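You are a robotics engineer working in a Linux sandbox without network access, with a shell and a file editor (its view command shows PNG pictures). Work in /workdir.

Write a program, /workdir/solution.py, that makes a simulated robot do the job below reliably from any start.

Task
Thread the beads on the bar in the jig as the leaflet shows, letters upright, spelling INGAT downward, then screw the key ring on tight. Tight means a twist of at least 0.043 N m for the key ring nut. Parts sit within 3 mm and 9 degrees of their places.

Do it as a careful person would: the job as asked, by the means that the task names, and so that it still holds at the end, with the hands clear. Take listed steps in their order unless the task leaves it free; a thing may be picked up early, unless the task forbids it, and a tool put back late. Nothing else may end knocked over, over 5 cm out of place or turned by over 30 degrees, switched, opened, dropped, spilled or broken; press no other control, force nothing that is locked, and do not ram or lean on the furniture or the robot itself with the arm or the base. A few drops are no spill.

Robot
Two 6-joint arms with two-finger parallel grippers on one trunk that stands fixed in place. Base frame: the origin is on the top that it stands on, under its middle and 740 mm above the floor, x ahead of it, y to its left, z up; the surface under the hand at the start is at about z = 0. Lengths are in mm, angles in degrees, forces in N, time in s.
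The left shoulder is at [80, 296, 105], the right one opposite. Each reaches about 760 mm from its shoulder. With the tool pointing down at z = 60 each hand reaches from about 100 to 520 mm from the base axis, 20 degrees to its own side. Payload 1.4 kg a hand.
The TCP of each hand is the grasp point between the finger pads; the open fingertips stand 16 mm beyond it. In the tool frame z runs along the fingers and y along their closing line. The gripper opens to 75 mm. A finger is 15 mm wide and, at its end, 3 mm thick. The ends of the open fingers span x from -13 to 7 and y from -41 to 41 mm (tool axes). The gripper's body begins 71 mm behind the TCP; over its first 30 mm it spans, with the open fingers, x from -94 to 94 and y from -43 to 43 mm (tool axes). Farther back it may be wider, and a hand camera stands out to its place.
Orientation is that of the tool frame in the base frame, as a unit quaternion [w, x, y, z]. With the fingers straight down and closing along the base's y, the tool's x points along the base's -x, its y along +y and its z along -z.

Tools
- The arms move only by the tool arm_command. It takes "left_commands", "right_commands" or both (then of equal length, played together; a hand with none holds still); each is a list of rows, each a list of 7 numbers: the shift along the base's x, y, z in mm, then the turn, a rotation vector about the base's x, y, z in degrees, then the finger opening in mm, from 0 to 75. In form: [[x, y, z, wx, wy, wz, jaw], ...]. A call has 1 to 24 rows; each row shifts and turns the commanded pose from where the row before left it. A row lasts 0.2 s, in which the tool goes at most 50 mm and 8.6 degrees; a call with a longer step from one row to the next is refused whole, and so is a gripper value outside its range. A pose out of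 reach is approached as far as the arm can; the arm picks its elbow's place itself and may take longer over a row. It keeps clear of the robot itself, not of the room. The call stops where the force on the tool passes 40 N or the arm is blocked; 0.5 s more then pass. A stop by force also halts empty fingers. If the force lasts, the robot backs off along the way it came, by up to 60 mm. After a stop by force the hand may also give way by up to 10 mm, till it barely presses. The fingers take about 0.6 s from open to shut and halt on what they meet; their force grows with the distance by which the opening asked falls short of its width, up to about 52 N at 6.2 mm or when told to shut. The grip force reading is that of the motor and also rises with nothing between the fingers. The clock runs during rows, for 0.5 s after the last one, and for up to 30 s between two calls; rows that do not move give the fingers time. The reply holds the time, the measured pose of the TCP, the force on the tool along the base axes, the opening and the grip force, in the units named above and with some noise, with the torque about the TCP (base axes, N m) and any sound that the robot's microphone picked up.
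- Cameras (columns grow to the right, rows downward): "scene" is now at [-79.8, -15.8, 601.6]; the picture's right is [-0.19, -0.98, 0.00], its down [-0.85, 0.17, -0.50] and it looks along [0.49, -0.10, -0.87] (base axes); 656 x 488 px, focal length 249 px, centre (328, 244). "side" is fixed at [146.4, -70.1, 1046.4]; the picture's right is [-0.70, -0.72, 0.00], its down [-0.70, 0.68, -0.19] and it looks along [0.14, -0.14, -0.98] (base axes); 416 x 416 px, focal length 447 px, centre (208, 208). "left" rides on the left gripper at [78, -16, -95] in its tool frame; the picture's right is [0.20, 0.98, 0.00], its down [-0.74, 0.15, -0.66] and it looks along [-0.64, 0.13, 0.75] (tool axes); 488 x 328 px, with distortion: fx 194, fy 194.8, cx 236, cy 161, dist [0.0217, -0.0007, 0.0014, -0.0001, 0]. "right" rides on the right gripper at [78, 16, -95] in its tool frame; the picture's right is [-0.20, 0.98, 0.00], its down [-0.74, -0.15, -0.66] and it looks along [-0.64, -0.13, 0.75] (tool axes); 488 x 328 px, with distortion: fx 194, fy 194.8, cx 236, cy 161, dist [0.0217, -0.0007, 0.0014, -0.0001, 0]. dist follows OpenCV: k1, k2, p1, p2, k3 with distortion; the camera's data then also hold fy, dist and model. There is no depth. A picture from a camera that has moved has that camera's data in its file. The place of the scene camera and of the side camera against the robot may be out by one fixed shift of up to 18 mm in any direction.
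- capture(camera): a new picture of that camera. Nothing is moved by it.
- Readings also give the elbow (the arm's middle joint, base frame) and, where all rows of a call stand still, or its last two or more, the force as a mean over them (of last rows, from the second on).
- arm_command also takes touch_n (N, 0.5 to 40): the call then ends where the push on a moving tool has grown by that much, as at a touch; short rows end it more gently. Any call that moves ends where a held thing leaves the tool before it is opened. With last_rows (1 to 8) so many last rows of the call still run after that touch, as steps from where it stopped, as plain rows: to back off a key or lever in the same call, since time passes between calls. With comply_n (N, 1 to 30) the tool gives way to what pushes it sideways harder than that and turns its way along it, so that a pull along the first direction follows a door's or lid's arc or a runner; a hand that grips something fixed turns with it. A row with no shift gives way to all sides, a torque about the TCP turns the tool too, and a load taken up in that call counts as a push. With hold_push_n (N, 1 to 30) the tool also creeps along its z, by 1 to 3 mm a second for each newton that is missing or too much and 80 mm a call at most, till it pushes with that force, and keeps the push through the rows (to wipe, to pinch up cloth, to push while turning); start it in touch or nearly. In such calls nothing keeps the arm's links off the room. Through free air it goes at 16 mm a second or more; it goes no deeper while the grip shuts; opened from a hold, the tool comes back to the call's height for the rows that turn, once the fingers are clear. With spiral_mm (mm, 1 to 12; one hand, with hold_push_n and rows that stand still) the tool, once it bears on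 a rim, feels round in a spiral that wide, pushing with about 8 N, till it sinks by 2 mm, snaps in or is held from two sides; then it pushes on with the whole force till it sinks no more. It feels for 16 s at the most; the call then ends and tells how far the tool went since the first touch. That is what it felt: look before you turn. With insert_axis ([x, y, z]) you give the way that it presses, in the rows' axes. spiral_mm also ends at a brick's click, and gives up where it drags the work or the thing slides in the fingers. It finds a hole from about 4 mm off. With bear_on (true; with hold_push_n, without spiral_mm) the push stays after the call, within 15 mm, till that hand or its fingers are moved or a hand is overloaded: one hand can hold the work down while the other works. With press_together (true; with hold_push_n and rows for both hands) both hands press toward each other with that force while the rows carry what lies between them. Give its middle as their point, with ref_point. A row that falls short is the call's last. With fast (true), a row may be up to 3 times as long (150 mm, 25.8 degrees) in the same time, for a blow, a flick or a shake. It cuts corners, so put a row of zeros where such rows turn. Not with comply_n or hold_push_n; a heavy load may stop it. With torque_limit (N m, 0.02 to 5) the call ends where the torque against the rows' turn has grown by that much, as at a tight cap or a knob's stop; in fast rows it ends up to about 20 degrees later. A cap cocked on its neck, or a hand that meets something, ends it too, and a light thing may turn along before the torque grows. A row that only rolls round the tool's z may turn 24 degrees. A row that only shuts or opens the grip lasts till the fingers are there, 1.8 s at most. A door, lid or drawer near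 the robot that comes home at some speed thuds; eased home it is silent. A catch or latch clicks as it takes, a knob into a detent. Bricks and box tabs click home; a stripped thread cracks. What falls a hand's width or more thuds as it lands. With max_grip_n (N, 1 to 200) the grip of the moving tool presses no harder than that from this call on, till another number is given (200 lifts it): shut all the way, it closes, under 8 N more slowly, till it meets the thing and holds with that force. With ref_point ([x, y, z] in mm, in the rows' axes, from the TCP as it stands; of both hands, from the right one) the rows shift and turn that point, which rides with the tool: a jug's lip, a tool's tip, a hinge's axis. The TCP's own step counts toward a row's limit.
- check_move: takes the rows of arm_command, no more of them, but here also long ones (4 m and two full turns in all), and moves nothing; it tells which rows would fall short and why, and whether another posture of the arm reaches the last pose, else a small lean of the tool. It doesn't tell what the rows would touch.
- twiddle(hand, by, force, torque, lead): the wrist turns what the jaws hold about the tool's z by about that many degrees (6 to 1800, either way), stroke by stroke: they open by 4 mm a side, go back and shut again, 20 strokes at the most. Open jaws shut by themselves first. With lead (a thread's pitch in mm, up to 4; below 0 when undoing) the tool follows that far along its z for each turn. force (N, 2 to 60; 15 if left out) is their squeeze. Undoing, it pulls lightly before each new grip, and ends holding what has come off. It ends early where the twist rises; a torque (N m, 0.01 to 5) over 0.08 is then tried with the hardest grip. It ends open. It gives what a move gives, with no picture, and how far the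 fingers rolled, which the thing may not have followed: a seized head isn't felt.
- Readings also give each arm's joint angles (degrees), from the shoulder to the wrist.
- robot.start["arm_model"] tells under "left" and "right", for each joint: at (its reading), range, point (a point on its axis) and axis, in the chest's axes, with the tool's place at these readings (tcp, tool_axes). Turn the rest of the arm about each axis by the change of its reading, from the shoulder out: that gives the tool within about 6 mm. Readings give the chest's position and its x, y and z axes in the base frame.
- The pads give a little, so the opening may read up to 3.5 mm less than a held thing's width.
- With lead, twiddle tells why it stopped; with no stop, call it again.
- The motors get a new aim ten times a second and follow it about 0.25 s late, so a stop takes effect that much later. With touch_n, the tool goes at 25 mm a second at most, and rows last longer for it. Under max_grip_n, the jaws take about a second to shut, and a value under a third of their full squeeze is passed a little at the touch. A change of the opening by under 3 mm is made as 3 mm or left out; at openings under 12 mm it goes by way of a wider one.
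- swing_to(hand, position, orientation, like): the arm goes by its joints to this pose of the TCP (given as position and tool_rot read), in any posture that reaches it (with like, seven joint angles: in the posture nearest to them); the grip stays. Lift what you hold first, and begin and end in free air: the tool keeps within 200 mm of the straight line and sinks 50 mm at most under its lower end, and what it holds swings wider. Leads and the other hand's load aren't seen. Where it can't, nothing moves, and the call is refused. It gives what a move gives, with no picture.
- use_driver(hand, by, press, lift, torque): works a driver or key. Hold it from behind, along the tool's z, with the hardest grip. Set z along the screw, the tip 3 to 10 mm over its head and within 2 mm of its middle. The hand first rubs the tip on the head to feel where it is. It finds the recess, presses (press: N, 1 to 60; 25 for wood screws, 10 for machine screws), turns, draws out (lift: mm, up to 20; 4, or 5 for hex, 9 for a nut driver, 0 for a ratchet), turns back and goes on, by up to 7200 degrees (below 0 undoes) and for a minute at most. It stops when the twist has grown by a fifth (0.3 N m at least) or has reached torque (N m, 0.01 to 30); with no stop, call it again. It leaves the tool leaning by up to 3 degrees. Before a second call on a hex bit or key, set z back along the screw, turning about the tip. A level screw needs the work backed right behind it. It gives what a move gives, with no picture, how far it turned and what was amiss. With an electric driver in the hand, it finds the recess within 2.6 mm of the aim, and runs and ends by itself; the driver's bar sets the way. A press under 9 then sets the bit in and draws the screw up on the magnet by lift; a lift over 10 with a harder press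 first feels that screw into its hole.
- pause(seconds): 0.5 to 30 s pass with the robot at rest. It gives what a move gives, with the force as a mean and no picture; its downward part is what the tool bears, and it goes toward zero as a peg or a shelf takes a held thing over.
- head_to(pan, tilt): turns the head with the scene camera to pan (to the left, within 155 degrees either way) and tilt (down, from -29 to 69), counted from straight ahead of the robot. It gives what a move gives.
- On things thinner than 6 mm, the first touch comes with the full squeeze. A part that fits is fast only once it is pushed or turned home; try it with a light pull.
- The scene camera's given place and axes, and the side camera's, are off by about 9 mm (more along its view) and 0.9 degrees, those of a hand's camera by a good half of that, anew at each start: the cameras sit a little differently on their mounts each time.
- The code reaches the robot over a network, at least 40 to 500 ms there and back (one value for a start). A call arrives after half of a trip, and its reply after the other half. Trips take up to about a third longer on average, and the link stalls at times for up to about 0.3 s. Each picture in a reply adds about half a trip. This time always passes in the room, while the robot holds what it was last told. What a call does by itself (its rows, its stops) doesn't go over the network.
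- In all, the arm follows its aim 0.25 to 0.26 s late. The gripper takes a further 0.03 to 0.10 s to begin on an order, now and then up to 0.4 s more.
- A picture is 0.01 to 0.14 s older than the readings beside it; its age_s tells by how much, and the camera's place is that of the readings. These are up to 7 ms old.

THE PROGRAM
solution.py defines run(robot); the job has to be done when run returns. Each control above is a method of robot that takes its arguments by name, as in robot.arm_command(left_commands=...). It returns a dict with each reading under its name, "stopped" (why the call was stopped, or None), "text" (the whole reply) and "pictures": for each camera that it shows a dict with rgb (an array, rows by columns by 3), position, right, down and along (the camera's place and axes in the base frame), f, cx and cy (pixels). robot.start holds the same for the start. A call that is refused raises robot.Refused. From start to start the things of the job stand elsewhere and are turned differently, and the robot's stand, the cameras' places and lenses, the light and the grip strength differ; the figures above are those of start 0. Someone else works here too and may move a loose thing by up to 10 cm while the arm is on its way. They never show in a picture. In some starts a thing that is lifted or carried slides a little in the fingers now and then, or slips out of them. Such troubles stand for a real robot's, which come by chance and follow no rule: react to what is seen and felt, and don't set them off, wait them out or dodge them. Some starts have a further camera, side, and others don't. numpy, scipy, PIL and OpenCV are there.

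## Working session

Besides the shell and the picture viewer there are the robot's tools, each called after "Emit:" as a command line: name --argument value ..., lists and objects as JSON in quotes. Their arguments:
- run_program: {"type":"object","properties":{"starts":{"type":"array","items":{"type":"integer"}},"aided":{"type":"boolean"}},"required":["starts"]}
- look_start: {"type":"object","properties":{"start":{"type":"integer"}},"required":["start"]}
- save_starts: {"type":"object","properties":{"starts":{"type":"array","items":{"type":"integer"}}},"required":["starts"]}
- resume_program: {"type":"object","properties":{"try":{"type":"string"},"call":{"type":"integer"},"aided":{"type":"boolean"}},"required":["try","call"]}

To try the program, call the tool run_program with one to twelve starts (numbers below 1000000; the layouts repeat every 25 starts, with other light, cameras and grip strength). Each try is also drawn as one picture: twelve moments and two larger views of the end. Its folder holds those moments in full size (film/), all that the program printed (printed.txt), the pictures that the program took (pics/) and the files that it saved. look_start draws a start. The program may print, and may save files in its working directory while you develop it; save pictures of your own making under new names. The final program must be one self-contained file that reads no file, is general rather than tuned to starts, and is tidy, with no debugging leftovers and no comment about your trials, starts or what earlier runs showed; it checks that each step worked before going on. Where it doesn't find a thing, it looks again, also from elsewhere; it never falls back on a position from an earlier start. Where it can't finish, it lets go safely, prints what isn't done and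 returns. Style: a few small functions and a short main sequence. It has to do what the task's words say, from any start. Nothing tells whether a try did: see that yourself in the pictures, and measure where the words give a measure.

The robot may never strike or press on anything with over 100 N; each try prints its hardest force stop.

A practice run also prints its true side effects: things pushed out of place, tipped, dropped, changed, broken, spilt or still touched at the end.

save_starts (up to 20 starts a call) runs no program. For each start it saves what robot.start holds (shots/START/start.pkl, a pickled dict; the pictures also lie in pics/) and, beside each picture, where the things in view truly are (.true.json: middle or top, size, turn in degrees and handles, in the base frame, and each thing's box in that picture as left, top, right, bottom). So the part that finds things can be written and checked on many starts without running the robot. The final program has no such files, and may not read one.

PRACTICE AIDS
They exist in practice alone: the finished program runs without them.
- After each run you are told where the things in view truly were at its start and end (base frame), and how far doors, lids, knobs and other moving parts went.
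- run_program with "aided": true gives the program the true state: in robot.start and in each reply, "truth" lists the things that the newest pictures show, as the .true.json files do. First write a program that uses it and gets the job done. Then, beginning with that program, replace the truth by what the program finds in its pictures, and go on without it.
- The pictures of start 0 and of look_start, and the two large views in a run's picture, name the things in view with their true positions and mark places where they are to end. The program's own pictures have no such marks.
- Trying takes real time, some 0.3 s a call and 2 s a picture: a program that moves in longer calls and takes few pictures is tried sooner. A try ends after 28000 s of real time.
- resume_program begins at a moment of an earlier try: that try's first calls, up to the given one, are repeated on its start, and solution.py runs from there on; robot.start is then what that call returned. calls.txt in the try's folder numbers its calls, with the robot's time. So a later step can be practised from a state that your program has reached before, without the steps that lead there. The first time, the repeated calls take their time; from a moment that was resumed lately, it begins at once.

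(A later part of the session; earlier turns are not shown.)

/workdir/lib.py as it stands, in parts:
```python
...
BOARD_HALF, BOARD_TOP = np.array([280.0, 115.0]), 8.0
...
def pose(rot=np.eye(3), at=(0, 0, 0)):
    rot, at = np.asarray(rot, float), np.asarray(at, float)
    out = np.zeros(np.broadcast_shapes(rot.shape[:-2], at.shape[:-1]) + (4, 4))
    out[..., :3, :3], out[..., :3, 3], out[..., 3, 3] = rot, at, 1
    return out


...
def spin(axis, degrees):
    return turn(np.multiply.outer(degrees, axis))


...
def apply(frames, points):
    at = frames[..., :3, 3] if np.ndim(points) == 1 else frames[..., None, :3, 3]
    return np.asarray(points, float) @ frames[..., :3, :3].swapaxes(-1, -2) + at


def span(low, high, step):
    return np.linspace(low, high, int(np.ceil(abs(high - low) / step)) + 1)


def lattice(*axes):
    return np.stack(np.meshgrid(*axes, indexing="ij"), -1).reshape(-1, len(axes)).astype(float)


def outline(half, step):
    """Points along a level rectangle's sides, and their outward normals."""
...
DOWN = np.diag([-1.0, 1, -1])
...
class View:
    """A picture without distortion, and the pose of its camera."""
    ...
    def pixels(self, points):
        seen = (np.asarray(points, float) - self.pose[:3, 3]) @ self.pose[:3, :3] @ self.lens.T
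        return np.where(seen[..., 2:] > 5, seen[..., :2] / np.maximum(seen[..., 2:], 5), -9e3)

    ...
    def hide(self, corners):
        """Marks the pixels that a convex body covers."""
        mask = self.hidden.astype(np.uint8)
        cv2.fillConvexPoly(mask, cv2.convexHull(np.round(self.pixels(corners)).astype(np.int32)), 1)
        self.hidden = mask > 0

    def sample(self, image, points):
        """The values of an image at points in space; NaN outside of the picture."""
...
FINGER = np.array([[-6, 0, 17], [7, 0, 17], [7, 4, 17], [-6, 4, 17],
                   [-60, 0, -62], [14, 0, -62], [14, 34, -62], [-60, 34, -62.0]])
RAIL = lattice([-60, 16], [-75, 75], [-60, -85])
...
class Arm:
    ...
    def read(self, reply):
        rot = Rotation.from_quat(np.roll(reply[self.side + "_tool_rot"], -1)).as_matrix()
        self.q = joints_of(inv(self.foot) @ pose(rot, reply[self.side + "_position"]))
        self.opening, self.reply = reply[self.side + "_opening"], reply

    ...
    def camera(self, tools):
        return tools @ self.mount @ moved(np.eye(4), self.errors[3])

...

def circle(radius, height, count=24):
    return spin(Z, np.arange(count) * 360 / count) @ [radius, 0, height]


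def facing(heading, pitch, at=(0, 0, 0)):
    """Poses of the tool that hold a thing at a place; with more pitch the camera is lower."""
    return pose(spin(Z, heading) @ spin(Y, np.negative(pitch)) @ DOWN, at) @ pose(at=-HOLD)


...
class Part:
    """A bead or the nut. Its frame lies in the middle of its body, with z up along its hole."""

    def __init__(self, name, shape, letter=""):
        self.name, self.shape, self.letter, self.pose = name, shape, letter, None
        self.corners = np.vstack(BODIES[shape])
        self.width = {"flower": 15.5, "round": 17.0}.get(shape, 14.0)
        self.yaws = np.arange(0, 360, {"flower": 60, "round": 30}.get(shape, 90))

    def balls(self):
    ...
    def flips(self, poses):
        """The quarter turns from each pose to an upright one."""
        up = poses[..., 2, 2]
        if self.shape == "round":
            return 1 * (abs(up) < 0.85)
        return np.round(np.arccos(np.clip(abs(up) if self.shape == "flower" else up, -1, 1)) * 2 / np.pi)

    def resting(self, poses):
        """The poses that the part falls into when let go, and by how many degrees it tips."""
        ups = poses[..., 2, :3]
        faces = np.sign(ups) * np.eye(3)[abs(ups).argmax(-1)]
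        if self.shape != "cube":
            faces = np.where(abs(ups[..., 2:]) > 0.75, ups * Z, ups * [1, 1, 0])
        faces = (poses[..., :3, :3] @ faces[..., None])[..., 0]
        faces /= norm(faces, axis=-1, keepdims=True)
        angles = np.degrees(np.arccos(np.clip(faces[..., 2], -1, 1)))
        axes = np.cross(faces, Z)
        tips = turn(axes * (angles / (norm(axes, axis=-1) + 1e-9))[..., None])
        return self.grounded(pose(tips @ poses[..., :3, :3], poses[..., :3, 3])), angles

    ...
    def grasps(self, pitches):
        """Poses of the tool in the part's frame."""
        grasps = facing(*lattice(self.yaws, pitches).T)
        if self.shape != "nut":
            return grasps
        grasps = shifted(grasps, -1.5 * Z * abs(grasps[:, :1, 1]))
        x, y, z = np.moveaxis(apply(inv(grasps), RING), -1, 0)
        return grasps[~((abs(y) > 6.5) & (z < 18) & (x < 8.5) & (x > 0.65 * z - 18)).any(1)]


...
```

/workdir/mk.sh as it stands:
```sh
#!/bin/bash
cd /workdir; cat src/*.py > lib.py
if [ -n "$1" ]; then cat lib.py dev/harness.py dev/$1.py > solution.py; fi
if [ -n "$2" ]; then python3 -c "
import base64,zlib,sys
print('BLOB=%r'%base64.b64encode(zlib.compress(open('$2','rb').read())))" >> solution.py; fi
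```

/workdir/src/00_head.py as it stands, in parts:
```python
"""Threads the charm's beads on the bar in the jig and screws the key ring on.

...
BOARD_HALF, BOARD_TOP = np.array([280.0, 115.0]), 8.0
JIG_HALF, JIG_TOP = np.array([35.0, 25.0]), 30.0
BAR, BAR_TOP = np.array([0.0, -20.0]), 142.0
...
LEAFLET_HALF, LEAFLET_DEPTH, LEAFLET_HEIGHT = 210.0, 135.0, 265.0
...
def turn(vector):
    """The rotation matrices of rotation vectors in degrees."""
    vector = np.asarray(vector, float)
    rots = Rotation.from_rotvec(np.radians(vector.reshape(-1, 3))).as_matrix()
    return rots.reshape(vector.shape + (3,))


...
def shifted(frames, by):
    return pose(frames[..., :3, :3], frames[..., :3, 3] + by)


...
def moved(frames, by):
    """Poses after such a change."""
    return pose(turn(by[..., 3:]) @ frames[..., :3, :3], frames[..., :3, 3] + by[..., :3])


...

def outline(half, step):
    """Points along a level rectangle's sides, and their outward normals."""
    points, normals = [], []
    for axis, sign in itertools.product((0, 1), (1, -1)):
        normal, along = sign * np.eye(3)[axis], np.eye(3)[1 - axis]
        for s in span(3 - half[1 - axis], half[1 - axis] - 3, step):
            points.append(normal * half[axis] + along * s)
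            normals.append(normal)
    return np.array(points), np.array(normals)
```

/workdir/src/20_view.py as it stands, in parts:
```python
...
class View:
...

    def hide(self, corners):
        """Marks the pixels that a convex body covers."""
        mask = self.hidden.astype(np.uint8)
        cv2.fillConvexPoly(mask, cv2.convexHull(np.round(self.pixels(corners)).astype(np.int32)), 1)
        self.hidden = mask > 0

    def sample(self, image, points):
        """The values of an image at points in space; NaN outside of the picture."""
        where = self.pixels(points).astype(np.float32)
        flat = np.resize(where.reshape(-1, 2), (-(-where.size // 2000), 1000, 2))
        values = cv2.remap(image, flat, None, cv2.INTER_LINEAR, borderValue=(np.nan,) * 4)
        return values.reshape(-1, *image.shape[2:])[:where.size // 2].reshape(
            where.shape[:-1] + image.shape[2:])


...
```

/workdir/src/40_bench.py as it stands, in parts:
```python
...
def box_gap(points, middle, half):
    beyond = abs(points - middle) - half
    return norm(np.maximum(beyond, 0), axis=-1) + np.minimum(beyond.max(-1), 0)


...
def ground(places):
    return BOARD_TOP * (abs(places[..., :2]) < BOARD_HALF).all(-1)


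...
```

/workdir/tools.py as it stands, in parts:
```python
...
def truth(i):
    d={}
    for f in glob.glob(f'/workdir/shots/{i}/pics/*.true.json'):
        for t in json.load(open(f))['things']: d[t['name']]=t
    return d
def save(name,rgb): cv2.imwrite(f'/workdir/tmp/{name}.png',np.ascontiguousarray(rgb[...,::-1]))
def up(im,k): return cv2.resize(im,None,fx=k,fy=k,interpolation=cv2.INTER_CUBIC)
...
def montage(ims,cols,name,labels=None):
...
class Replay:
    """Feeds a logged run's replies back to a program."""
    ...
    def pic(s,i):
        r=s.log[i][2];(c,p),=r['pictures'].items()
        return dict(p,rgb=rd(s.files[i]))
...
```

```bash
cd /workdir && cat > ds.py <<'E'
exec(open('/workdir/lib.py').read())
from tools import *
import os,time
np.set_printoptions(precision=2,suppress=True,linewidth=200)
KEYS=['red','purple','blue','green','yellow','pink','white','key','orange','teal']
def looks(run):
    R=Replay(run);T={};L={n[0]:n for n in R.notes if n[1]=='look'};out=[]
    for i,(n,k,r) in enumerate(R.log):
        seen=[t['name'].split()[0] for t in r.get('truth') or []]
        for t in r.get('truth') or []: T[t['name']]=t
        if i in L and 'bead board' in T:
            _,_,side,cam,tool,opening,fixed=L[i][:7]
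            v=View(R.pic(i));v.pose=inv(tool)@cam
            v.hide(RAIL)
            for s in (1,-1): v.hide((FINGER+Y*opening/2)*[1,s,1])
            v.pose,v.fixed,v.tool,v.opening,v.tag=cam,fixed,tool,opening,f'{run}:{i}'
            b=T['bead board'];B=inv(pose(spin(Z,b['yaw']),[*b['centre'][:2],0]))
            v.truth={nm.split()[0]:dict(at=apply(B,np.array(t['centre'])),yaw=t['yaw']-b['yaw'],tilt=t['tilt'],seen=nm.split()[0] in seen) for nm,t in T.items() if nm.split()[0] in KEYS}
            if 'bead charm leaflet' in T:
                l=T['bead charm leaflet'];v.leaflet=B@pose(spin(Z,l['yaw']),[*l['centre'][:2],0])@pose(at=[0,-96,0])
            out.append(v)
    return out
RUNS=sorted(r for r in os.listdir('/workdir/runs') if r.startswith('018'))
E
cat > p1.py <<'E'
exec(open('ds.py').read())
im=np.full((1000,1000,3),255,np.uint8)
C=dict(red=(200,0,0),purple=(120,0,160),blue=(0,80,255),green=(0,180,0),yellow=(200,200,0),pink=(255,100,180),white=(150,150,150),key=(0,0,0),orange=(255,130,0),teal=(0,160,160),wood=(140,100,40))
D={k:[] for k in C};crops=[];lab=[]
for run in RUNS:
    for v in looks(run):
        lg=np.log(v.rgb+8);img=np.where(v.hidden[...,None],np.nan,lg).astype(np.float32)
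        board=np.nanmedian(v.sample(img,lattice(span(-270,270,6),span(-105,105,6),[8])),0)
        ch=lambda x:np.stack([x[...,0]-x[...,1],x[...,2]-x[...,1],x.mean(-1)],-1)
        e,o=outline(BOARD_HALF,10);w=v.sample(img,e+o*25);w=w[~np.isnan(w[:,0])]
        if len(w)>10: D['wood'].append(ch(np.median(w,0)-board))
        for k,t in v.truth.items():
            p=t['at'];d=norm(p-v.pose[:3,3]);u=v.pixels(p)
            if d<300 and 10<u[0]<478 and 10<u[1]<318 and not v.hidden[int(u[1]),int(u[0])]:
                x=v.sample(img,p+lattice(*[[-4,0,4]]*3))
                if k!='key': D[k].append(ch(np.nanmedian(x,0)-board))
                if k in('key','white') and d<200 and (k=='key' or p[2]<12):
                    crops.append(up(np.clip(cv2.getRectSubPix(v.rgb,(64,64),tuple(map(float,u)))*1.3,0,255).astype(np.uint8),3));lab.append(v.tag[9:])
for k,d in D.items():
    if not d: continue
    d=np.array(d);print(k,len(d),np.nanmedian(d,0),np.nanpercentile(d,5,axis=0),np.nanpercentile(d,95,axis=0))
    for x in d:
        if not np.isnan(x).any(): cv2.circle(im,(int(450+x[0]*350),int(400-x[1]*350)),2,C[k],-1)
cv2.drawMarker(im,(450,400),(0,0,0));save('m',im);montage(crops[:60],10,'m2',lab)
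E
python3 p1.py 2>&1 | grep -v -i warn
```

```text
red 87 [0.84 0.16 0.15] [ 0.48  0.08 -0.37] [0.91 0.18 0.37]
purple 70 [0.09 0.45 0.38] [ 0.06  0.35 -0.03] [0.14 0.5  0.72]
blue 53 [-0.39  0.31  0.37] [-0.42  0.23 -0.14] [-0.3   0.35  0.75]
green 64 [-0.5  -0.17  0.32] [-0.57 -0.26 -0.25] [-0.15 -0.05  0.71]
yellow 70 [ 0.06 -0.82  0.31] [ 0.03 -0.92 -0.35] [ 0.1  -0.67  0.68]
pink 66 [0.37 0.2  0.46] [ 0.31  0.09 -0.08] [0.44 0.23 0.78]
white 65 [-0.08  0.04  0.83] [-0.1  -0.01  0.3 ] [-0.04  0.07  0.99]
orange 83 [ 0.34 -0.5   0.29] [ 0.26 -0.6  -0.3 ] [ 0.41 -0.44  0.62]
teal 73 [-0.83  0.06  0.04] [-0.9   0.03 -0.41] [-0.68  0.07  0.4 ]
wood 244 [ 0.01 -0.16  0.75] [-0.   -0.19  0.13] [ 0.03 -0.04  0.85]
```

View /workdir/tmp/m.png

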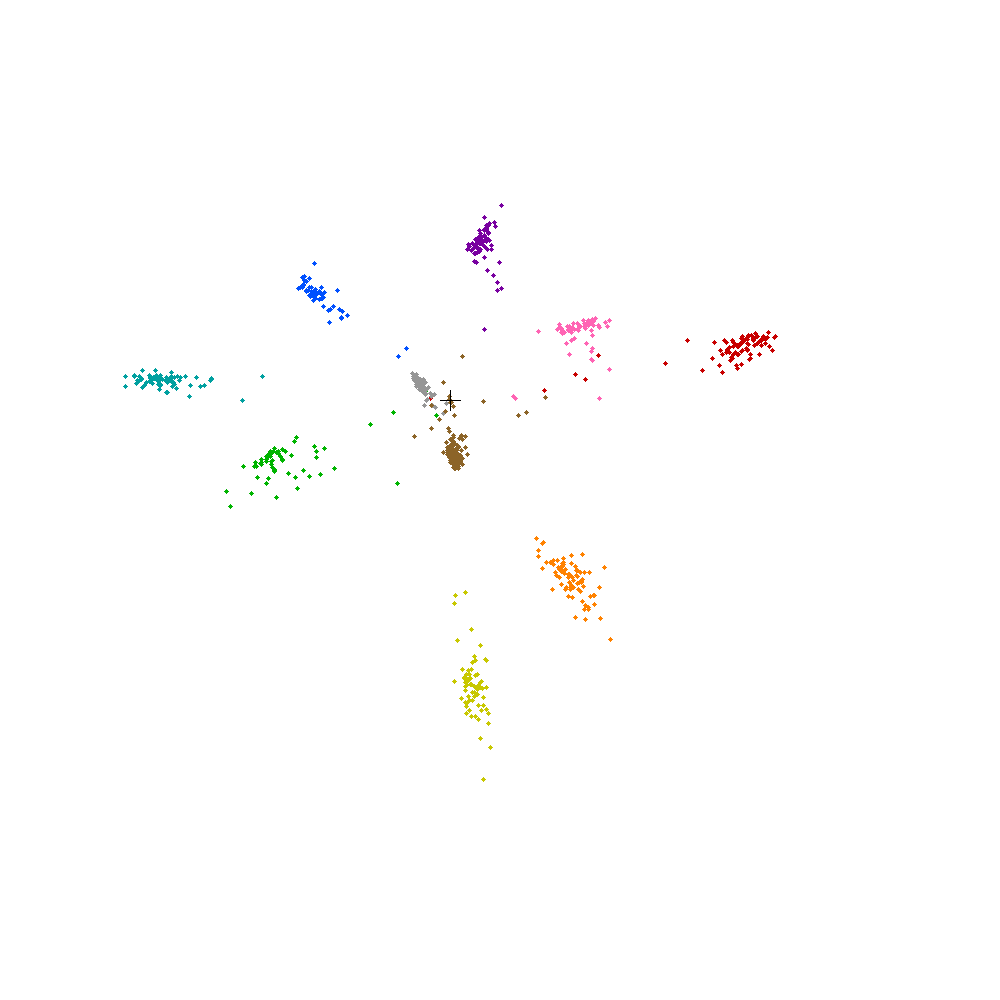

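View /workdir/tmp/m2.png

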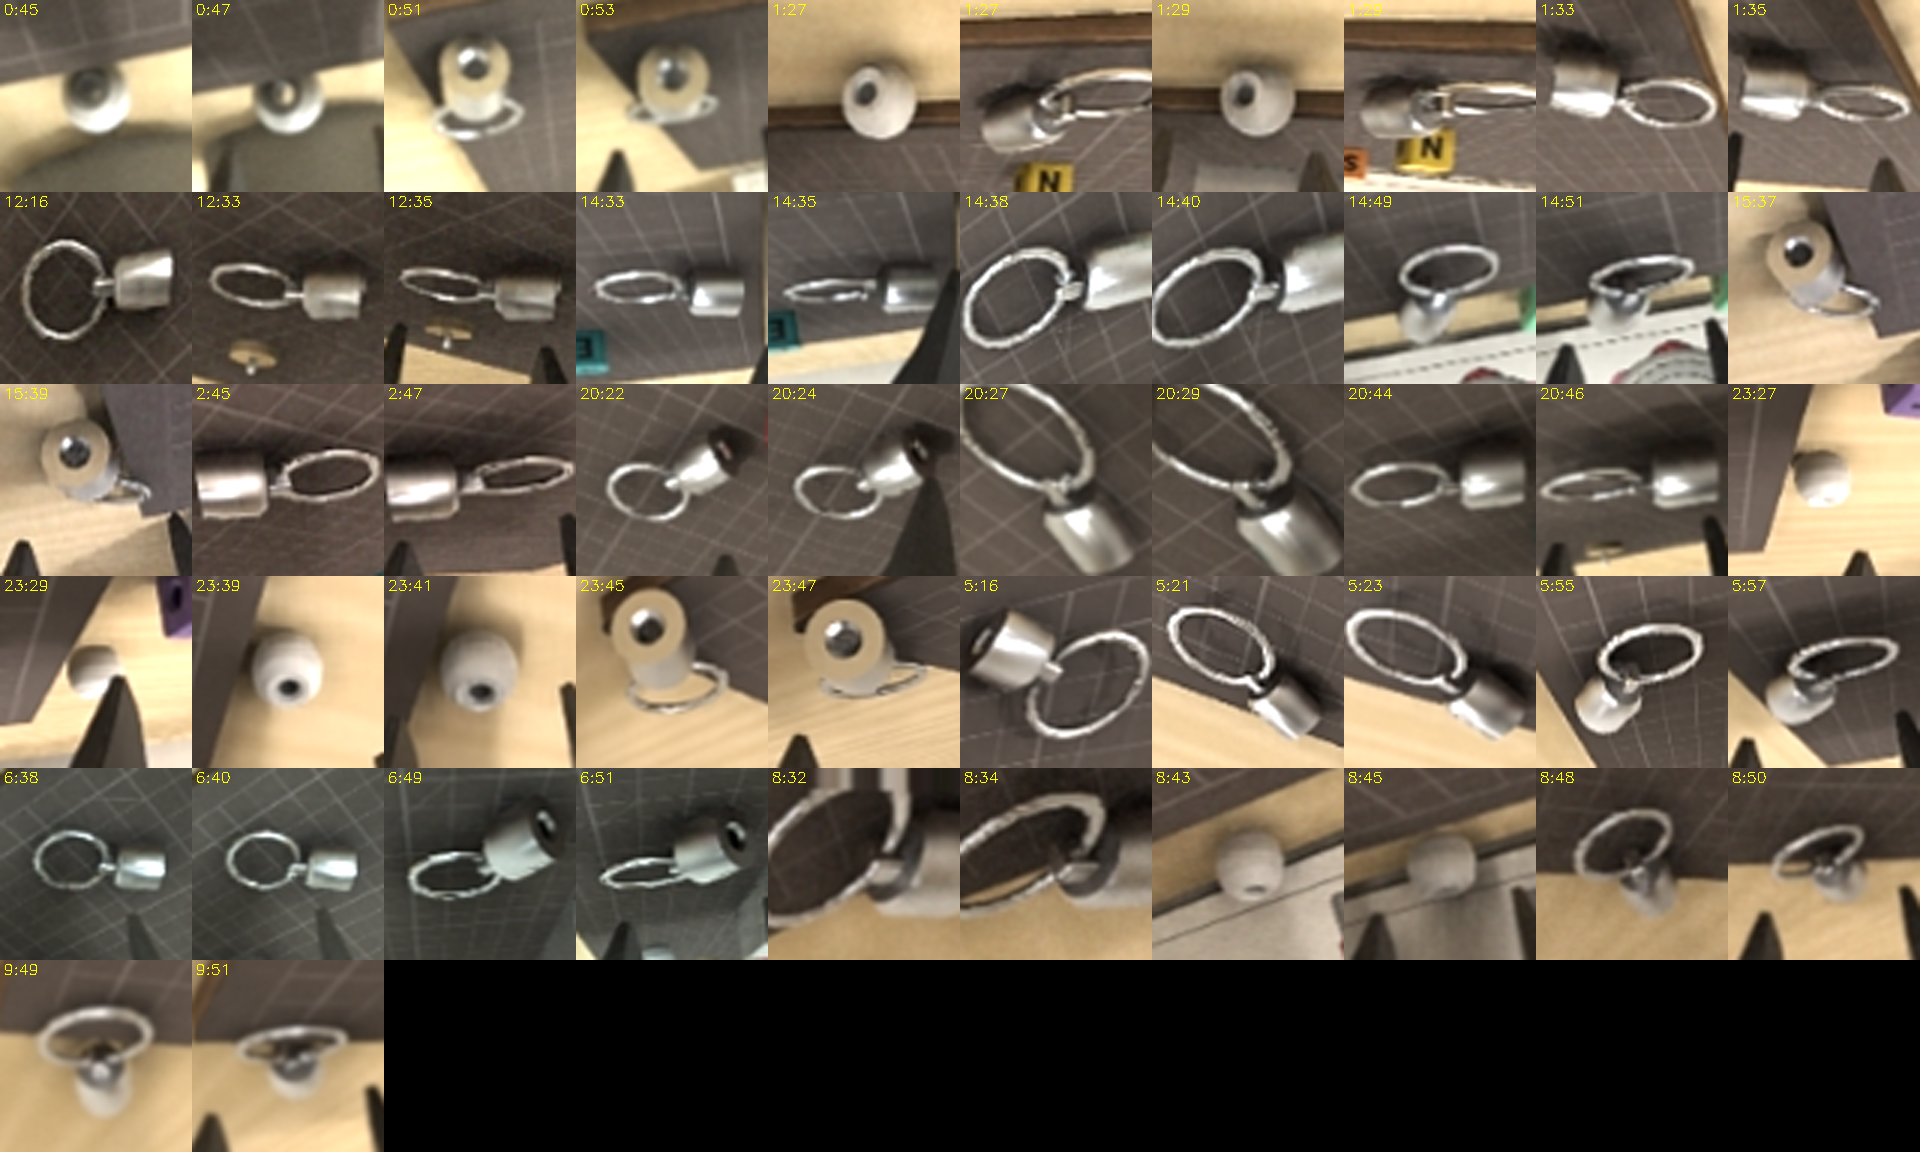

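```bash
cd /workdir && cat > p2.py <<'E'
exec(open('ds.py').read())
# orthographic reprojection of flower top and nut plane
acc={'red':[], 'key':[]}
for run in RUNS:
    for v in looks(run):
        for k,z in (('red',7),('key',0)):
            t=v.truth.get(k)
            if not t: continue
            p=t['at'];w=v.pose[:3,3]-p;d=norm(w);u=v.pixels(p)
            if d<(235 if k=='red' else 200) and w[2]/d>0.8 and 20<u[0]<468 and 20<u[1]<310 and not v.hidden[int(u[1]),int(u[0])] and p[2]>12:
                g=lattice(span(-24,24,.2),span(-24,24,.2),[z])
                im=v.sample(v.rgb,apply(pose(spin(Z,t['yaw']),p),g)).reshape(241,241,3)
                im=np.clip(np.nan_to_num(im)*1.4,0,255).astype(np.uint8)
                if k=='red':
                    for l in circle(5.5,0,6): cv2.circle(im,(int(120+5*l[1]),int(120+5*l[0])),15,(0,255,0))
                else:
                    cv2.circle(im,(120-35,120),60,(0,255,0));cv2.rectangle(im,(120+25,85),(120+95,155),(0,255,0))
                acc[k].append(im)
print({k:len(a) for k,a in acc.items()})
montage(acc['red'][:8]+acc['key'][:16],8,'m')
E
python3 p2.py
```

```text
{'red': 12, 'key': 2}
```

View /workdir/tmp/m.png

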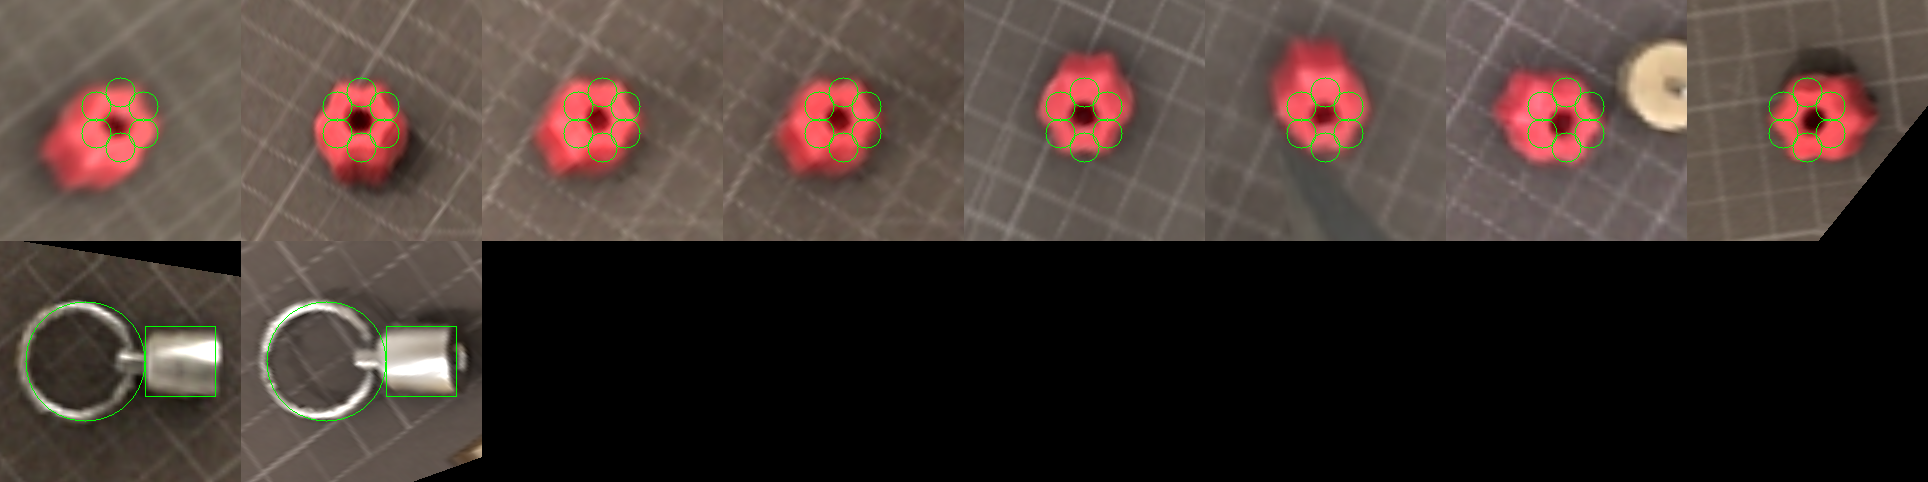

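```bash
cd /workdir && cp -r src src_old1 && python3 - <<'E'
p='src/20_view.py';s=open(p).read()
s=s.replace('''    def sample(self, image, points):''','''    def covered(self, corners):
        """The pixels that a convex body covers, as far as it lies before the camera."""
        local = apply(inv(self.pose), corners)
        front, back = local[local[:, 2] > 10], local[local[:, 2] <= 10]
        share = (front[:, None, 2:] - 10) / (front[:, None, 2:] - back[:, 2:])
        local = np.vstack([front, (front[:, None] + share * (back - front[:, None])).reshape(-1, 3)])
        mask = np.zeros(self.grey.shape, np.uint8)
        if len(local):
            hull = cv2.convexHull(np.round(self.pixels(apply(self.pose, local)) * 8).astype(np.int32))
            cv2.fillConvexPoly(mask, hull, 1, shift=3)
        return mask > 0

    def sample(self, image, points):''')
a=s.index("    def hide(self");b=s.index("    def covered")
s=s[:a]+'''    def hide(self, corners):
        self.hidden = self.hidden | self.covered(corners)

'''+s[b:]
open(p,'w').write(s)
E
cat > src/50_parts.py <<'E'
# ---------------------------------------------------------------- parts

HOLD = np.array([1.0, 0, 13])
RING_HEIGHT, RING_RADIUS = 20.3, 10.9
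RING = circle(RING_RADIUS, 0) @ spin(X, 90) + RING_HEIGHT * Z


def facing(heading, pitch, at=(0, 0, 0)):
    """Poses of the tool that hold a thing at a place; with more pitch the camera is lower."""
    return pose(spin(Z, heading) @ spin(Y, np.negative(pitch)) @ DOWN, at) @ pose(at=-HOLD)


def outside(shape, points):
    """How far points lie outside of a shape."""
    x, y, z = points.T
    radius = np.hypot(x, y)
    if shape == "nut":
        ring = np.hypot(np.hypot(x, z - RING_HEIGHT) - RING_RADIUS, y) - 1.2
        return np.minimum(np.maximum(radius - 6.8, abs(z) - 7), ring)
    side = {"cube": box_gap(points[:, :2], 0, 5.8) - 1.2, "round": np.hypot(radius, z) - 8.5,
            "flower": radius - 7.7 - 0.8 * np.cos(6 * np.arctan2(y, x))}[shape]
    return np.maximum(side, abs(z) - 7)


def skin(shape):
    """Points on a shape's surface, one to the square millimetre, and their normals."""
    points = lattice(span(-13, 13, 1), span(-9, 9, 1), span(-8, 34, 1))
    points = points[abs(outside(shape, points) + 0.01) < 0.5]
    normals = np.array([outside(shape, points + d) - outside(shape, points - d) for d in np.eye(3) / 10]).T
    normals /= norm(normals, axis=1, keepdims=True) + 1e-9
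    return points - normals * outside(shape, points)[:, None], normals


def ink(letter, points, normals):
    """How dark a bead's surface is from its hole and letters, and how that stands out on its face."""
    image = cv2.putText(np.zeros((200, 200), np.uint8), letter or ".", (60, 130), 0, 2.8, 255, 13)
    left, top, width, height = cv2.boundingRect(image)
    across = left + width / 2 + 10 * (normals[:, 0] * points[:, 1] - normals[:, 1] * points[:, 0])
    down = top + height / 2 - 10 * points[:, 2]
    letters = cv2.GaussianBlur(image, (0, 0), 4)[down.astype(int) % 200, across.astype(int) % 200] / 255
    radius = norm(points[:, :2], axis=1)
    ends = (abs(normals[:, 2]) > 0.8) & (radius < 5)
    sides = (abs(normals[:, :2]).max(1) > 0.99) & (np.sort(abs(points))[:, 1] < 5.5) & bool(letter)
    dark = ends * np.clip(3 - radius, 0, 1) + sides * letters
    return dark, dark - sum(face * dark[face].mean() for face in (ends, sides) if face.any())


class Part:
    """A bead or the nut. Its frame lies in the middle of its body, with z up along its hole."""

    def __init__(self, colour, shape, letter=""):
        self.colour, self.shape = colour, shape
        self.name = "key ring" if shape == "nut" else colour + " bead"
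        self.points, self.normals = skin(shape)
        self.dark, self.pattern = np.multiply(ink(letter, self.points, self.normals), shape != "nut")
        self.width = {"flower": 15.5, "round": 17.0}.get(shape, 14.0)
        self.reversible = shape != "nut" and letter in "HINOSXZ"
        step = {"cube": 90, "flower": 60, "round": 15, "nut": 180}[shape]
        ends = spin(X, [0, 180][:1 + self.reversible])
        self.alike = pose(spin(Z, np.arange(0, 360, step))[:, None] @ ends).reshape(-1, 4, 4)
        self.pose, self.views = None, []

    def balls(self):
        balls = np.array([[0, 0, 0, 10.0], [0, 0, RING_HEIGHT, 12]])[:1 + (self.shape == "nut")]
        return apply(self.pose, balls[:, :3]), balls[:, 3]

    def flips(self, poses):
        """The quarter turns from each pose to an upright one."""
        up = abs(poses[..., 2, 2]) if self.reversible else poses[..., 2, 2]
        return 1 * (up < (0.9 if self.shape == "round" else 0.7)) + (up < -0.7)

    def resting(self, poses):
        """The poses that the part falls into when let go, and by how many degrees it tips."""
        ups = poses[..., 2, :3]
        faces = np.sign(ups) * np.eye(3)[abs(ups).argmax(-1)]
        if self.shape != "cube":
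            faces = np.where(abs(ups[..., 2:]) > 0.75, ups * Z, ups * [1, 1, 0])
        faces = (poses[..., :3, :3] @ faces[..., None])[..., 0]
        faces /= norm(faces, axis=-1, keepdims=True)
        angles = np.degrees(np.arccos(np.clip(faces[..., 2], -1, 1)))
        axes = np.cross(faces, Z)
        tips = turn(axes * (angles / (norm(axes, axis=-1) + 1e-9))[..., None])
        return self.grounded(pose(tips @ poses[..., :3, :3], poses[..., :3, 3])), angles

    def grounded(self, poses):
        """The poses, moved up or down till the part touches the board or the table."""
        points = apply(poses, self.points[::3])
        return shifted(poses, np.multiply.outer((ground(points) - points[..., 2]).max(-1), Z))

    def grasps(self, pitches):
        """Poses of the tool in the part's frame."""
        step = 90 if self.shape == "cube" else 15 if self.flips(self.pose) else 60 if self.shape == "flower" else 30
        grasps = facing(*lattice(np.arange(0, 360, step), pitches).T)
        if self.shape != "nut":
            return grasps
        grasps = shifted(grasps, -1.5 * Z * abs(grasps[:, :1, 1]))
        x, y, z = np.moveaxis(apply(inv(grasps), RING), -1, 0)
        return grasps[~((abs(y) > 5) & (z < 18) & (x < 8.5) & (x > 0.65 * z - 18)).any(1)]


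E
cat > src/60_sight.py <<'E'
# ---------------------------------------------------------------- finding parts

# Logarithms of red and of blue over green, less those of the board.
TINTS = {"red": (0.84, 0.15), "purple": (0.09, 0.45), "blue": (-0.39, 0.31), "green": (-0.5, -0.19),
         "yellow": (0.06, -0.82), "pink": (0.37, 0.19), "orange": (0.34, -0.5), "teal": (-0.83, 0.06)}
SLAB = lattice([-1, 1], [-1, 1], [0, 1]) * [*BOARD_HALF, BOARD_TOP]


def peaks(image, where, size):
    """How far the pixels of one region rise over all that is wider than size there."""
    image = cv2.GaussianBlur(image, (0, 0), 0.5)
    disc = cv2.getStructuringElement(cv2.MORPH_ELLIPSE, (size, size))
    level = np.where(where, cv2.medianBlur(image, 5), 9).astype(np.float32)
    return np.where(where, image - cv2.morphologyEx(level, cv2.MORPH_OPEN, disc), np.nan)


def likeness(view, part, far):
    """For each pixel, from -1 to 1, how much it looks like a part at this distance."""
    tint = view.tint[..., 0] + 1j * view.tint[..., 1]
    if part.colour in TINTS:
        ratios = tint / np.array([complex(*one) for one in TINTS.values()])[:, None, None] + 1e-6
        own = list(TINTS).index(part.colour)
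        nearest = (abs(np.angle(ratios)) + 0.3 * abs(np.log(abs(ratios)))).argmin(0)
        like = np.clip(5 * (ratios[own].real - abs(ratios[own].imag) / 2 - 0.42), -1, nearest == own)
    else:
        size = int(13 * view.lens[0, 0] / far) * 2 + 1
        board = view.covered(SLAB[1::2] - np.sign(SLAB[1::2]) * [1, 1, 0])
        table = ~view.covered(SLAB + np.sign(SLAB) * [1, 1, 0])
        light = peaks(view.grey, board & ~view.hidden, size) / 0.14 - 2.3
        bluish = peaks(view.tint[..., 1] - view.tint[..., 0], table & ~view.hidden, size) / 0.04 - 2.5
        like = np.clip(np.fmax(light, bluish), -1, 1)
        like = np.minimum(like, np.clip(10 * (0.25 - abs(tint + 0.05)), -1, 1))
    return np.where(view.hidden, np.nan, like).astype(np.float32)


def sighting(view, part, place):
    """A view, with the two images that poses of a part near a place are matched to."""
    return view, np.dstack([likeness(view, part, norm(view.pose[:3, 3] - place)), view.grey])


def match(part, poses, sightings):
    """The area in square millimetres that bears out each pose, less the area that speaks against it."""
    total, points = 0, apply(poses, part.points)
    for view, images in sightings:
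        eyes = apply(inv(poses), view.pose[:3, 3])
        far = norm(eyes, axis=1, keepdims=True)
        areas = np.maximum(eyes / far @ part.normals.T, 0) * np.minimum(150 / far.mean(), 1) ** 2
        like, grey = np.moveaxis(view.sample(images, points), -1, 0)
        total += np.nansum(areas * (like * (1 - part.dark) - 4 * part.pattern * np.nan_to_num(grey)), 1)
    return total


def fit(part, poses, sightings, reach, dice):
    """The best pose on the ground that can be reached from some poses, in ever smaller steps."""
    def worth(tries):
        high = (tries[:, 2, 3] - 7) % BOARD_TOP
        return match(part, tries, sightings) - 6 * len(sightings) * np.minimum(high, 2 * (BOARD_TOP - high))

    poses = part.grounded(poses)
    scores = worth(poses)
    for step in np.geomspace(reach, 0.15, 9):
        best = np.argsort(scores)[-max(1, int(8 * step)):]
        poses, scores, count = poses[best], scores[best], len(best)
        steps = dice.normal(0, step, (160 // count, count, 6)) * [1, 1, 0, 6, 6, 6]
        steps *= dice.random(steps.shape) < [0.7, 0.7, 0, 0.3, 0.3, 0.6]
        tries = part.grounded(moved(poses, steps))
        tries, gains = np.vstack([poses[None], tries]), worth(tries.reshape(-1, 4, 4))
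        gains = np.vstack([scores, gains.reshape(-1, count)])
        poses, scores = tries[gains.argmax(0), range(count)], gains.max(0)
    return poses[scores.argmax()]
E
python3 - <<'E'
p='/workdir/src/00_head.py';s=open(p).read()
s=s.replace('''def outline(half''','''def circle(radius, height, count=24):
    return spin(Z, np.arange(count) * 360 / count) @ [radius, 0, height]


def outline(half''')
open(p,'w').write(s)
p='/workdir/src/40_bench.py';s=open(p).read()
s=s.replace('''    return BOARD_TOP * (abs(places[..., :2]) < BOARD_HALF).all(-1)''','''    inside = np.minimum(BOARD_HALF[0] - abs(places[..., 0]), BOARD_HALF[1] - abs(places[..., 1]))
    return BOARD_TOP * np.clip(inside - 0.5, 0, 1)''')
open(p,'w').write(s+'\n\n')
E
./mk.sh
cat >> ds.py <<'E'
SPEC=dict(red=('red','flower'),purple=('purple','cube','T'),blue=('blue','cube','A'),green=('green','cube','G'),yellow=('yellow','cube','N'),pink=('pink','cube','I'),white=('white','round'),key=('steel','nut'),orange=('orange','cube','S'),teal=('teal','cube','E'))
PARTS={k:Part(*s) for k,s in SPEC.items()}
def prep(v):
    v.hide(lattice([-1,1],[-1,1],[0,1])*[*JIG_HALF+1,JIG_TOP+1]+[*BAR,0])
    v.hide(circle(9,0,8)+[*BAR,JIG_TOP])
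    if hasattr(v,'leaflet'): v.hide(apply(v.leaflet,lattice([-215,215],[0],[0,1])*[1,0,0]+np.tile([[0,-3,0],[0,LEAFLET_DEPTH-3,LEAFLET_HEIGHT]],(2,1))))
    lg=cv2.GaussianBlur(np.log(v.rgb+5),(0,0),0.6);t=lg[...,::2]-lg[...,1:2]
    m=v.covered(SLAB[1::2])&~v.hidden
    v.tint=t-np.median(t[m],0)
E
cat > p3.py <<'E'
exec(open('ds.py').read())
import sys
keys=sys.argv[1].split(',');ims=[];lab=[]
for run in RUNS:
    for v in looks(run):
        prep(v)
        for k in keys:
            t=v.truth.get(k)
            if not t: continue
            p=t['at'];d=norm(p-v.pose[:3,3]);u=v.pixels(p)
            if d<int(sys.argv[2]) and 20<u[0]<468 and 20<u[1]<310 and not v.hidden[int(u[1]),int(u[0])] and (p[2]<13 or np.random.rand()<float(sys.argv[3])):
                S=likeness(v,PARTS[k],d);S=np.where(np.isnan(S)[...,None],[0,0,150],np.repeat((S[...,None]+1)*127,3,2)).astype(np.float32)
                for x in (v.rgb*1.3,S): ims.append(up(np.clip(cv2.getRectSubPix(x,(64,64),tuple(map(float,u))),0,255).astype(np.uint8),2.5));lab.append(v.tag[9:])
print(len(ims));montage(ims[:96],12,'m',lab)
E
python3 p3.py key,white 270 0.2
```

```text
80
```

View /workdir/tmp/m.png

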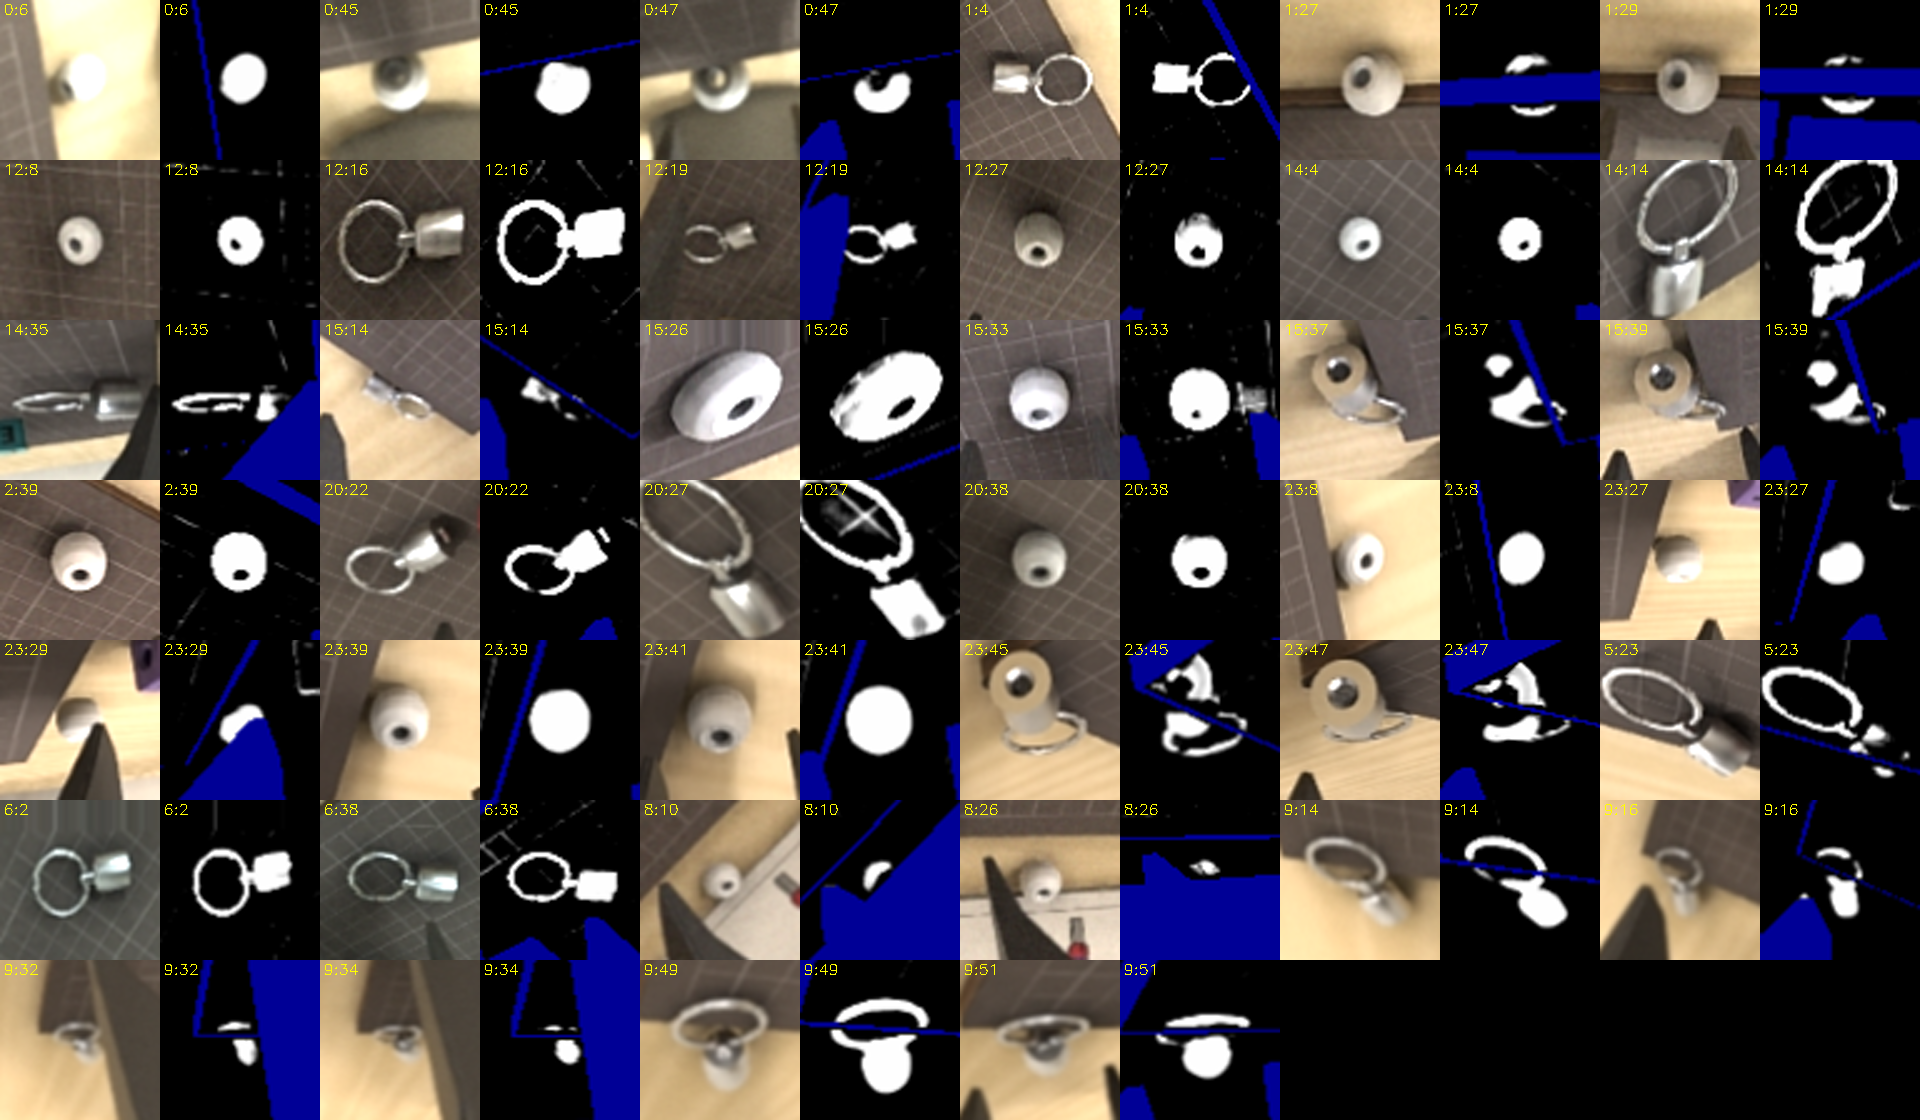

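```bash
cd /workdir && python3 - <<'E'
p='src/60_sight.py';s=open(p).read()
s=s.replace('''    level = np.where(where, cv2.medianBlur(image, 5), 9).astype(np.float32)
    return np.where(where, image - cv2.morphologyEx(level, cv2.MORPH_OPEN, disc), np.nan)
''','''    lowest = cv2.erode(np.where(where, cv2.medianBlur(image, 5), 9), disc)
    return np.where(where, image - cv2.dilate(np.where(where, lowest, -9), disc), np.nan)
''')
s+='''

def guesses(part, place, dice):
    """Poses near a place: upright, lying, upside down and leaning at random."""
    tips = spin(X, [0, 90, 180][:2 + (part.shape == "cube")])
    rots = (spin(Z, np.arange(0, 360, 15))[:, None] @ tips).reshape(-1, 3, 3)
    rots = np.vstack([rots] * 3 + [Rotation.random(150, random_state=dice).as_matrix()])
    return pose(rots, place + dice.normal(0, 1.5, (len(rots), 3)))
'''
open(p,'w').write(s)
E
./mk.sh; cat > p4.py <<'E'
exec(open('ds.py').read())
import sys
keys=sys.argv[1].split(',') if sys.argv[1]!='all' else KEYS[:8];ims=[];lab=[];dice=np.random.default_rng(0);E={k:[] for k in keys}
def draw(v,part,P,u):
    k=4;im=up(np.clip(cv2.getRectSubPix(v.rgb*1.3,(48,48),tuple(map(float,u))),0,255).astype(np.uint8),k)
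    e=apply(inv(P),v.pose[:3,3]);c=part.normals@e/norm(e);px=(v.pixels(apply(P,part.points))-u+23.5)*k+1.5
    for q,cc,d in zip(px,c,part.dark):
        if cc>0: cv2.circle(im,(int(q[0]),int(q[1])),0,(255,0,255) if d>.5 else (0,255,0),-1)
    return im
for run in RUNS:
    V=looks(run)
    for v in V: prep(v)
    for k in keys:
        t=V[-1].truth.get(k);p=t['at'];part=PARTS[k];vs=[]
        for v in V:
            d=norm(p-v.pose[:3,3]);u=v.pixels(p)
            if k in v.truth and norm(v.truth[k]['at']-p)<2 and d<280 and 20<u[0]<468 and 20<u[1]<310 and not v.hidden[int(u[1]),int(u[0])]: vs.append((d+150*(1-(v.pose[2,3]-p[2])/d),v))
        vs=[v for _,v in sorted(vs,key=lambda x:x[0])[:3]]
        if not vs: print(run,k,'none');continue
        t0=time.time();S=[sighting(v,part,p) for v in vs]
        c=p if k!='key' else p+apply(pose(spin(Z,t['yaw'])@spin(X,90)),-12.6*Z)
        P=fit(part,guesses(part,c+dice.normal(0,1.5,3),dice),S,2.5,dice);dt=time.time()-t0
        at=apply(P,12.6*Z*(k=='key'));tilt=np.degrees(np.arccos(P[2,2]));per={'cube':90,'flower':60,'round':1e-9,'nut':180}[part.shape]
        yaw=(np.degrees(np.arctan2(P[1,0],P[0,0]))-t['yaw']+per/2)%per-per/2
        tt=t['tilt']
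        if part.reversible: tilt,tt=min(tilt,180-tilt),min(tt,180-tt)
        E[k].append([*(at-p),yaw if tt<5 or k=='key' else 0,tilt-tt])
        if norm(at-p)>1.5 or abs(tilt-tt)>6 or tt>5 and k!='key' or abs(E[k][-1][3])>6:
            print(run,k,at-p,round(yaw),round(tilt),tt,[int(match(part,P[None],[s])[0]) for s in S],round(dt,2))
            for v in vs[:3]+[vs[0]]*(3-len(vs)): ims.append(draw(v,part,P,v.pixels(p)));lab.append(v.tag[9:])
for k,e in E.items(): print(k,np.sqrt(np.mean(np.square(e),0)),np.median(np.abs(e),0))
if ims: montage(ims[:54],9,'m',lab)
E
python3 p4.py all
```

```text
018_start0 red [-0.99  0.2   0.  ] -23 0 0 [256, 220, 122] 0.44
018_start0 green [-1.1   1.03  0.17] 1 2 0 [251, 198, 100] 0.6
018_start0 white [-0.23 -0.44  0.47] 0 60 80 [160, 128, 83] 0.33
018_start0 key [1.14 3.82 0.06] 0 89 90 [189, 169, 64] 0.49
018_start1 red [-0.65  0.22  0.  ] 27 0 0 [263, 220, 140] 0.35
018_start1 purple [-0.4  -0.77  0.  ] 1 180 0 [144, 144] 0.27
018_start1 green [-1.12 -0.6   0.  ] -9 180 0 [154, 97, 83] 0.35
018_start1 white [-1.97  3.09  0.46] 0 71 80 [157, 166] 0.2
018_start1 key [-1.29 -0.83 -0.01] 4 89 90 [82, 91, 39] 0.51
018_start12 red [ 2.35  5.38 -1.  ] -20 0 90 [162, 183] 0.24
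018_start12 purple [-0.39 -0.38  0.05] 4 90 0 [265, 213, 111] 0.43
018_start14 red [-0.45 -0.22  0.  ] 21 0 0 [243, 215, 163] 0.37
018_start14 purple [-0.08 -0.1   0.19] -4 179 0 [212, 239, 185] 0.4
018_start14 green [-0.12  0.32  0.04] 2 90 90 [230, 198, 103] 0.39
018_start15 red [-0.51 -0.64  0.  ] -30 0 0 [250, 235, 140] 0.35
018_start15 blue [-0.29 -0.24  0.42] 2 177 0 [153, 169, 141] 0.41
018_start15 key [ 0.19  2.   -0.22] -3 91 89 [77, 39, 62] 0.57
018_start2 red [-0.43  0.51  0.  ] 29 0 0 [244, 263, 85] 0.39
018_start2 purple [-0.45  0.54  0.  ] 8 90 90 [219, 148, 62] 0.42
018_start20 red [-0.23 -0.5   0.  ] -25 0 0 [245, 233, 173] 0.4
018_start20 pink [-2.69 -1.43  0.29] 10 89 90 [125, 90, 97] 0.4
018_start20 white [ 0.26 -0.02  0.4 ] 0 6 0 [196, 174, 107] 0.32
018_start23 red [-0.42 -0.59  0.02] -20 0 0 [157, 82, 24] 0.35
018_start23 purple [-1.33 -1.64  0.11] 4 90 90 [162] 0.15
018_start23 yellow [ 0.75 -1.57  0.  ] 0 90 90 [339, 235, 112] 0.37
018_start23 white [ 0.19 -0.15  0.35] 0 6 0 [230, 230, 91] 0.29
018_start5 red [-0.8   0.26  0.  ] -24 0 0 [261, 231, 110] 0.35
018_start5 blue [ 7.63  1.68 -2.  ] 5 90 90 [171, 71] 0.25
018_start6 red [-0.91  0.23  0.  ] -22 0 0 [255, 212, 118] 0.34
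018_start6 purple [-0.93  0.35  0.  ] -2 180 0 [189, 161, 67] 0.35
018_start6 green [-0.14 -0.53 -0.02] -19 35 34 [201, 188, 94] 0.39
018_start6 pink [-1.02  1.02  0.53] 4 4 0 [190, 185, 111] 0.32
018_start8 red [-0.39  0.54 -0.  ] 18 0 0 [243, 197, 141] 0.3
018_start8 blue [0.08 1.18 0.  ] 1 90 90 [187, 151, 171] 0.33
018_start8 white [-0.8  -0.37  0.64] 0 10 0 [32, 64] 0.18
018_start9 red [-0.54  0.76  0.  ] -29 0 0 [257, 158, 229] 0.41
red [ 0.9   1.62  0.29 23.53 25.98] [ 0.53  0.5   0.   23.39  0.  ]
purple [ 0.63  0.63  0.06  2.79 93.5 ] [0.39 0.37 0.   2.13 0.05]
blue [2.24 0.66 0.59 2.2   nan] [0.31 0.14 0.   0.76  nan]
green [ 0.48  0.45  0.05  2.8  51.96] [0.14 0.35 0.   0.25 0.01]
yellow [0.47 0.55 0.   1.13  nan] [0.41 0.33 0.   0.81  nan]
pink [0.89 0.71 0.17 2.68 1.25] [0.36 0.36 0.   1.66 0.  ]
white [0.71 0.94 0.35 0.   7.87] [0.36 0.31 0.33 0.   4.96]
key [0.7  1.43 0.2  2.34 1.08] [0.37 0.72 0.15 1.4  0.85]/workdir/p4.py:23: RuntimeWarning: invalid value encountered in arccos
  at=apply(P,12.6*Z*(k=='key'));tilt=np.degrees(np.arccos(P[2,2]));per={'cube':90,'flower':60,'round':1e-9,'nut':180}[part.shape]
```

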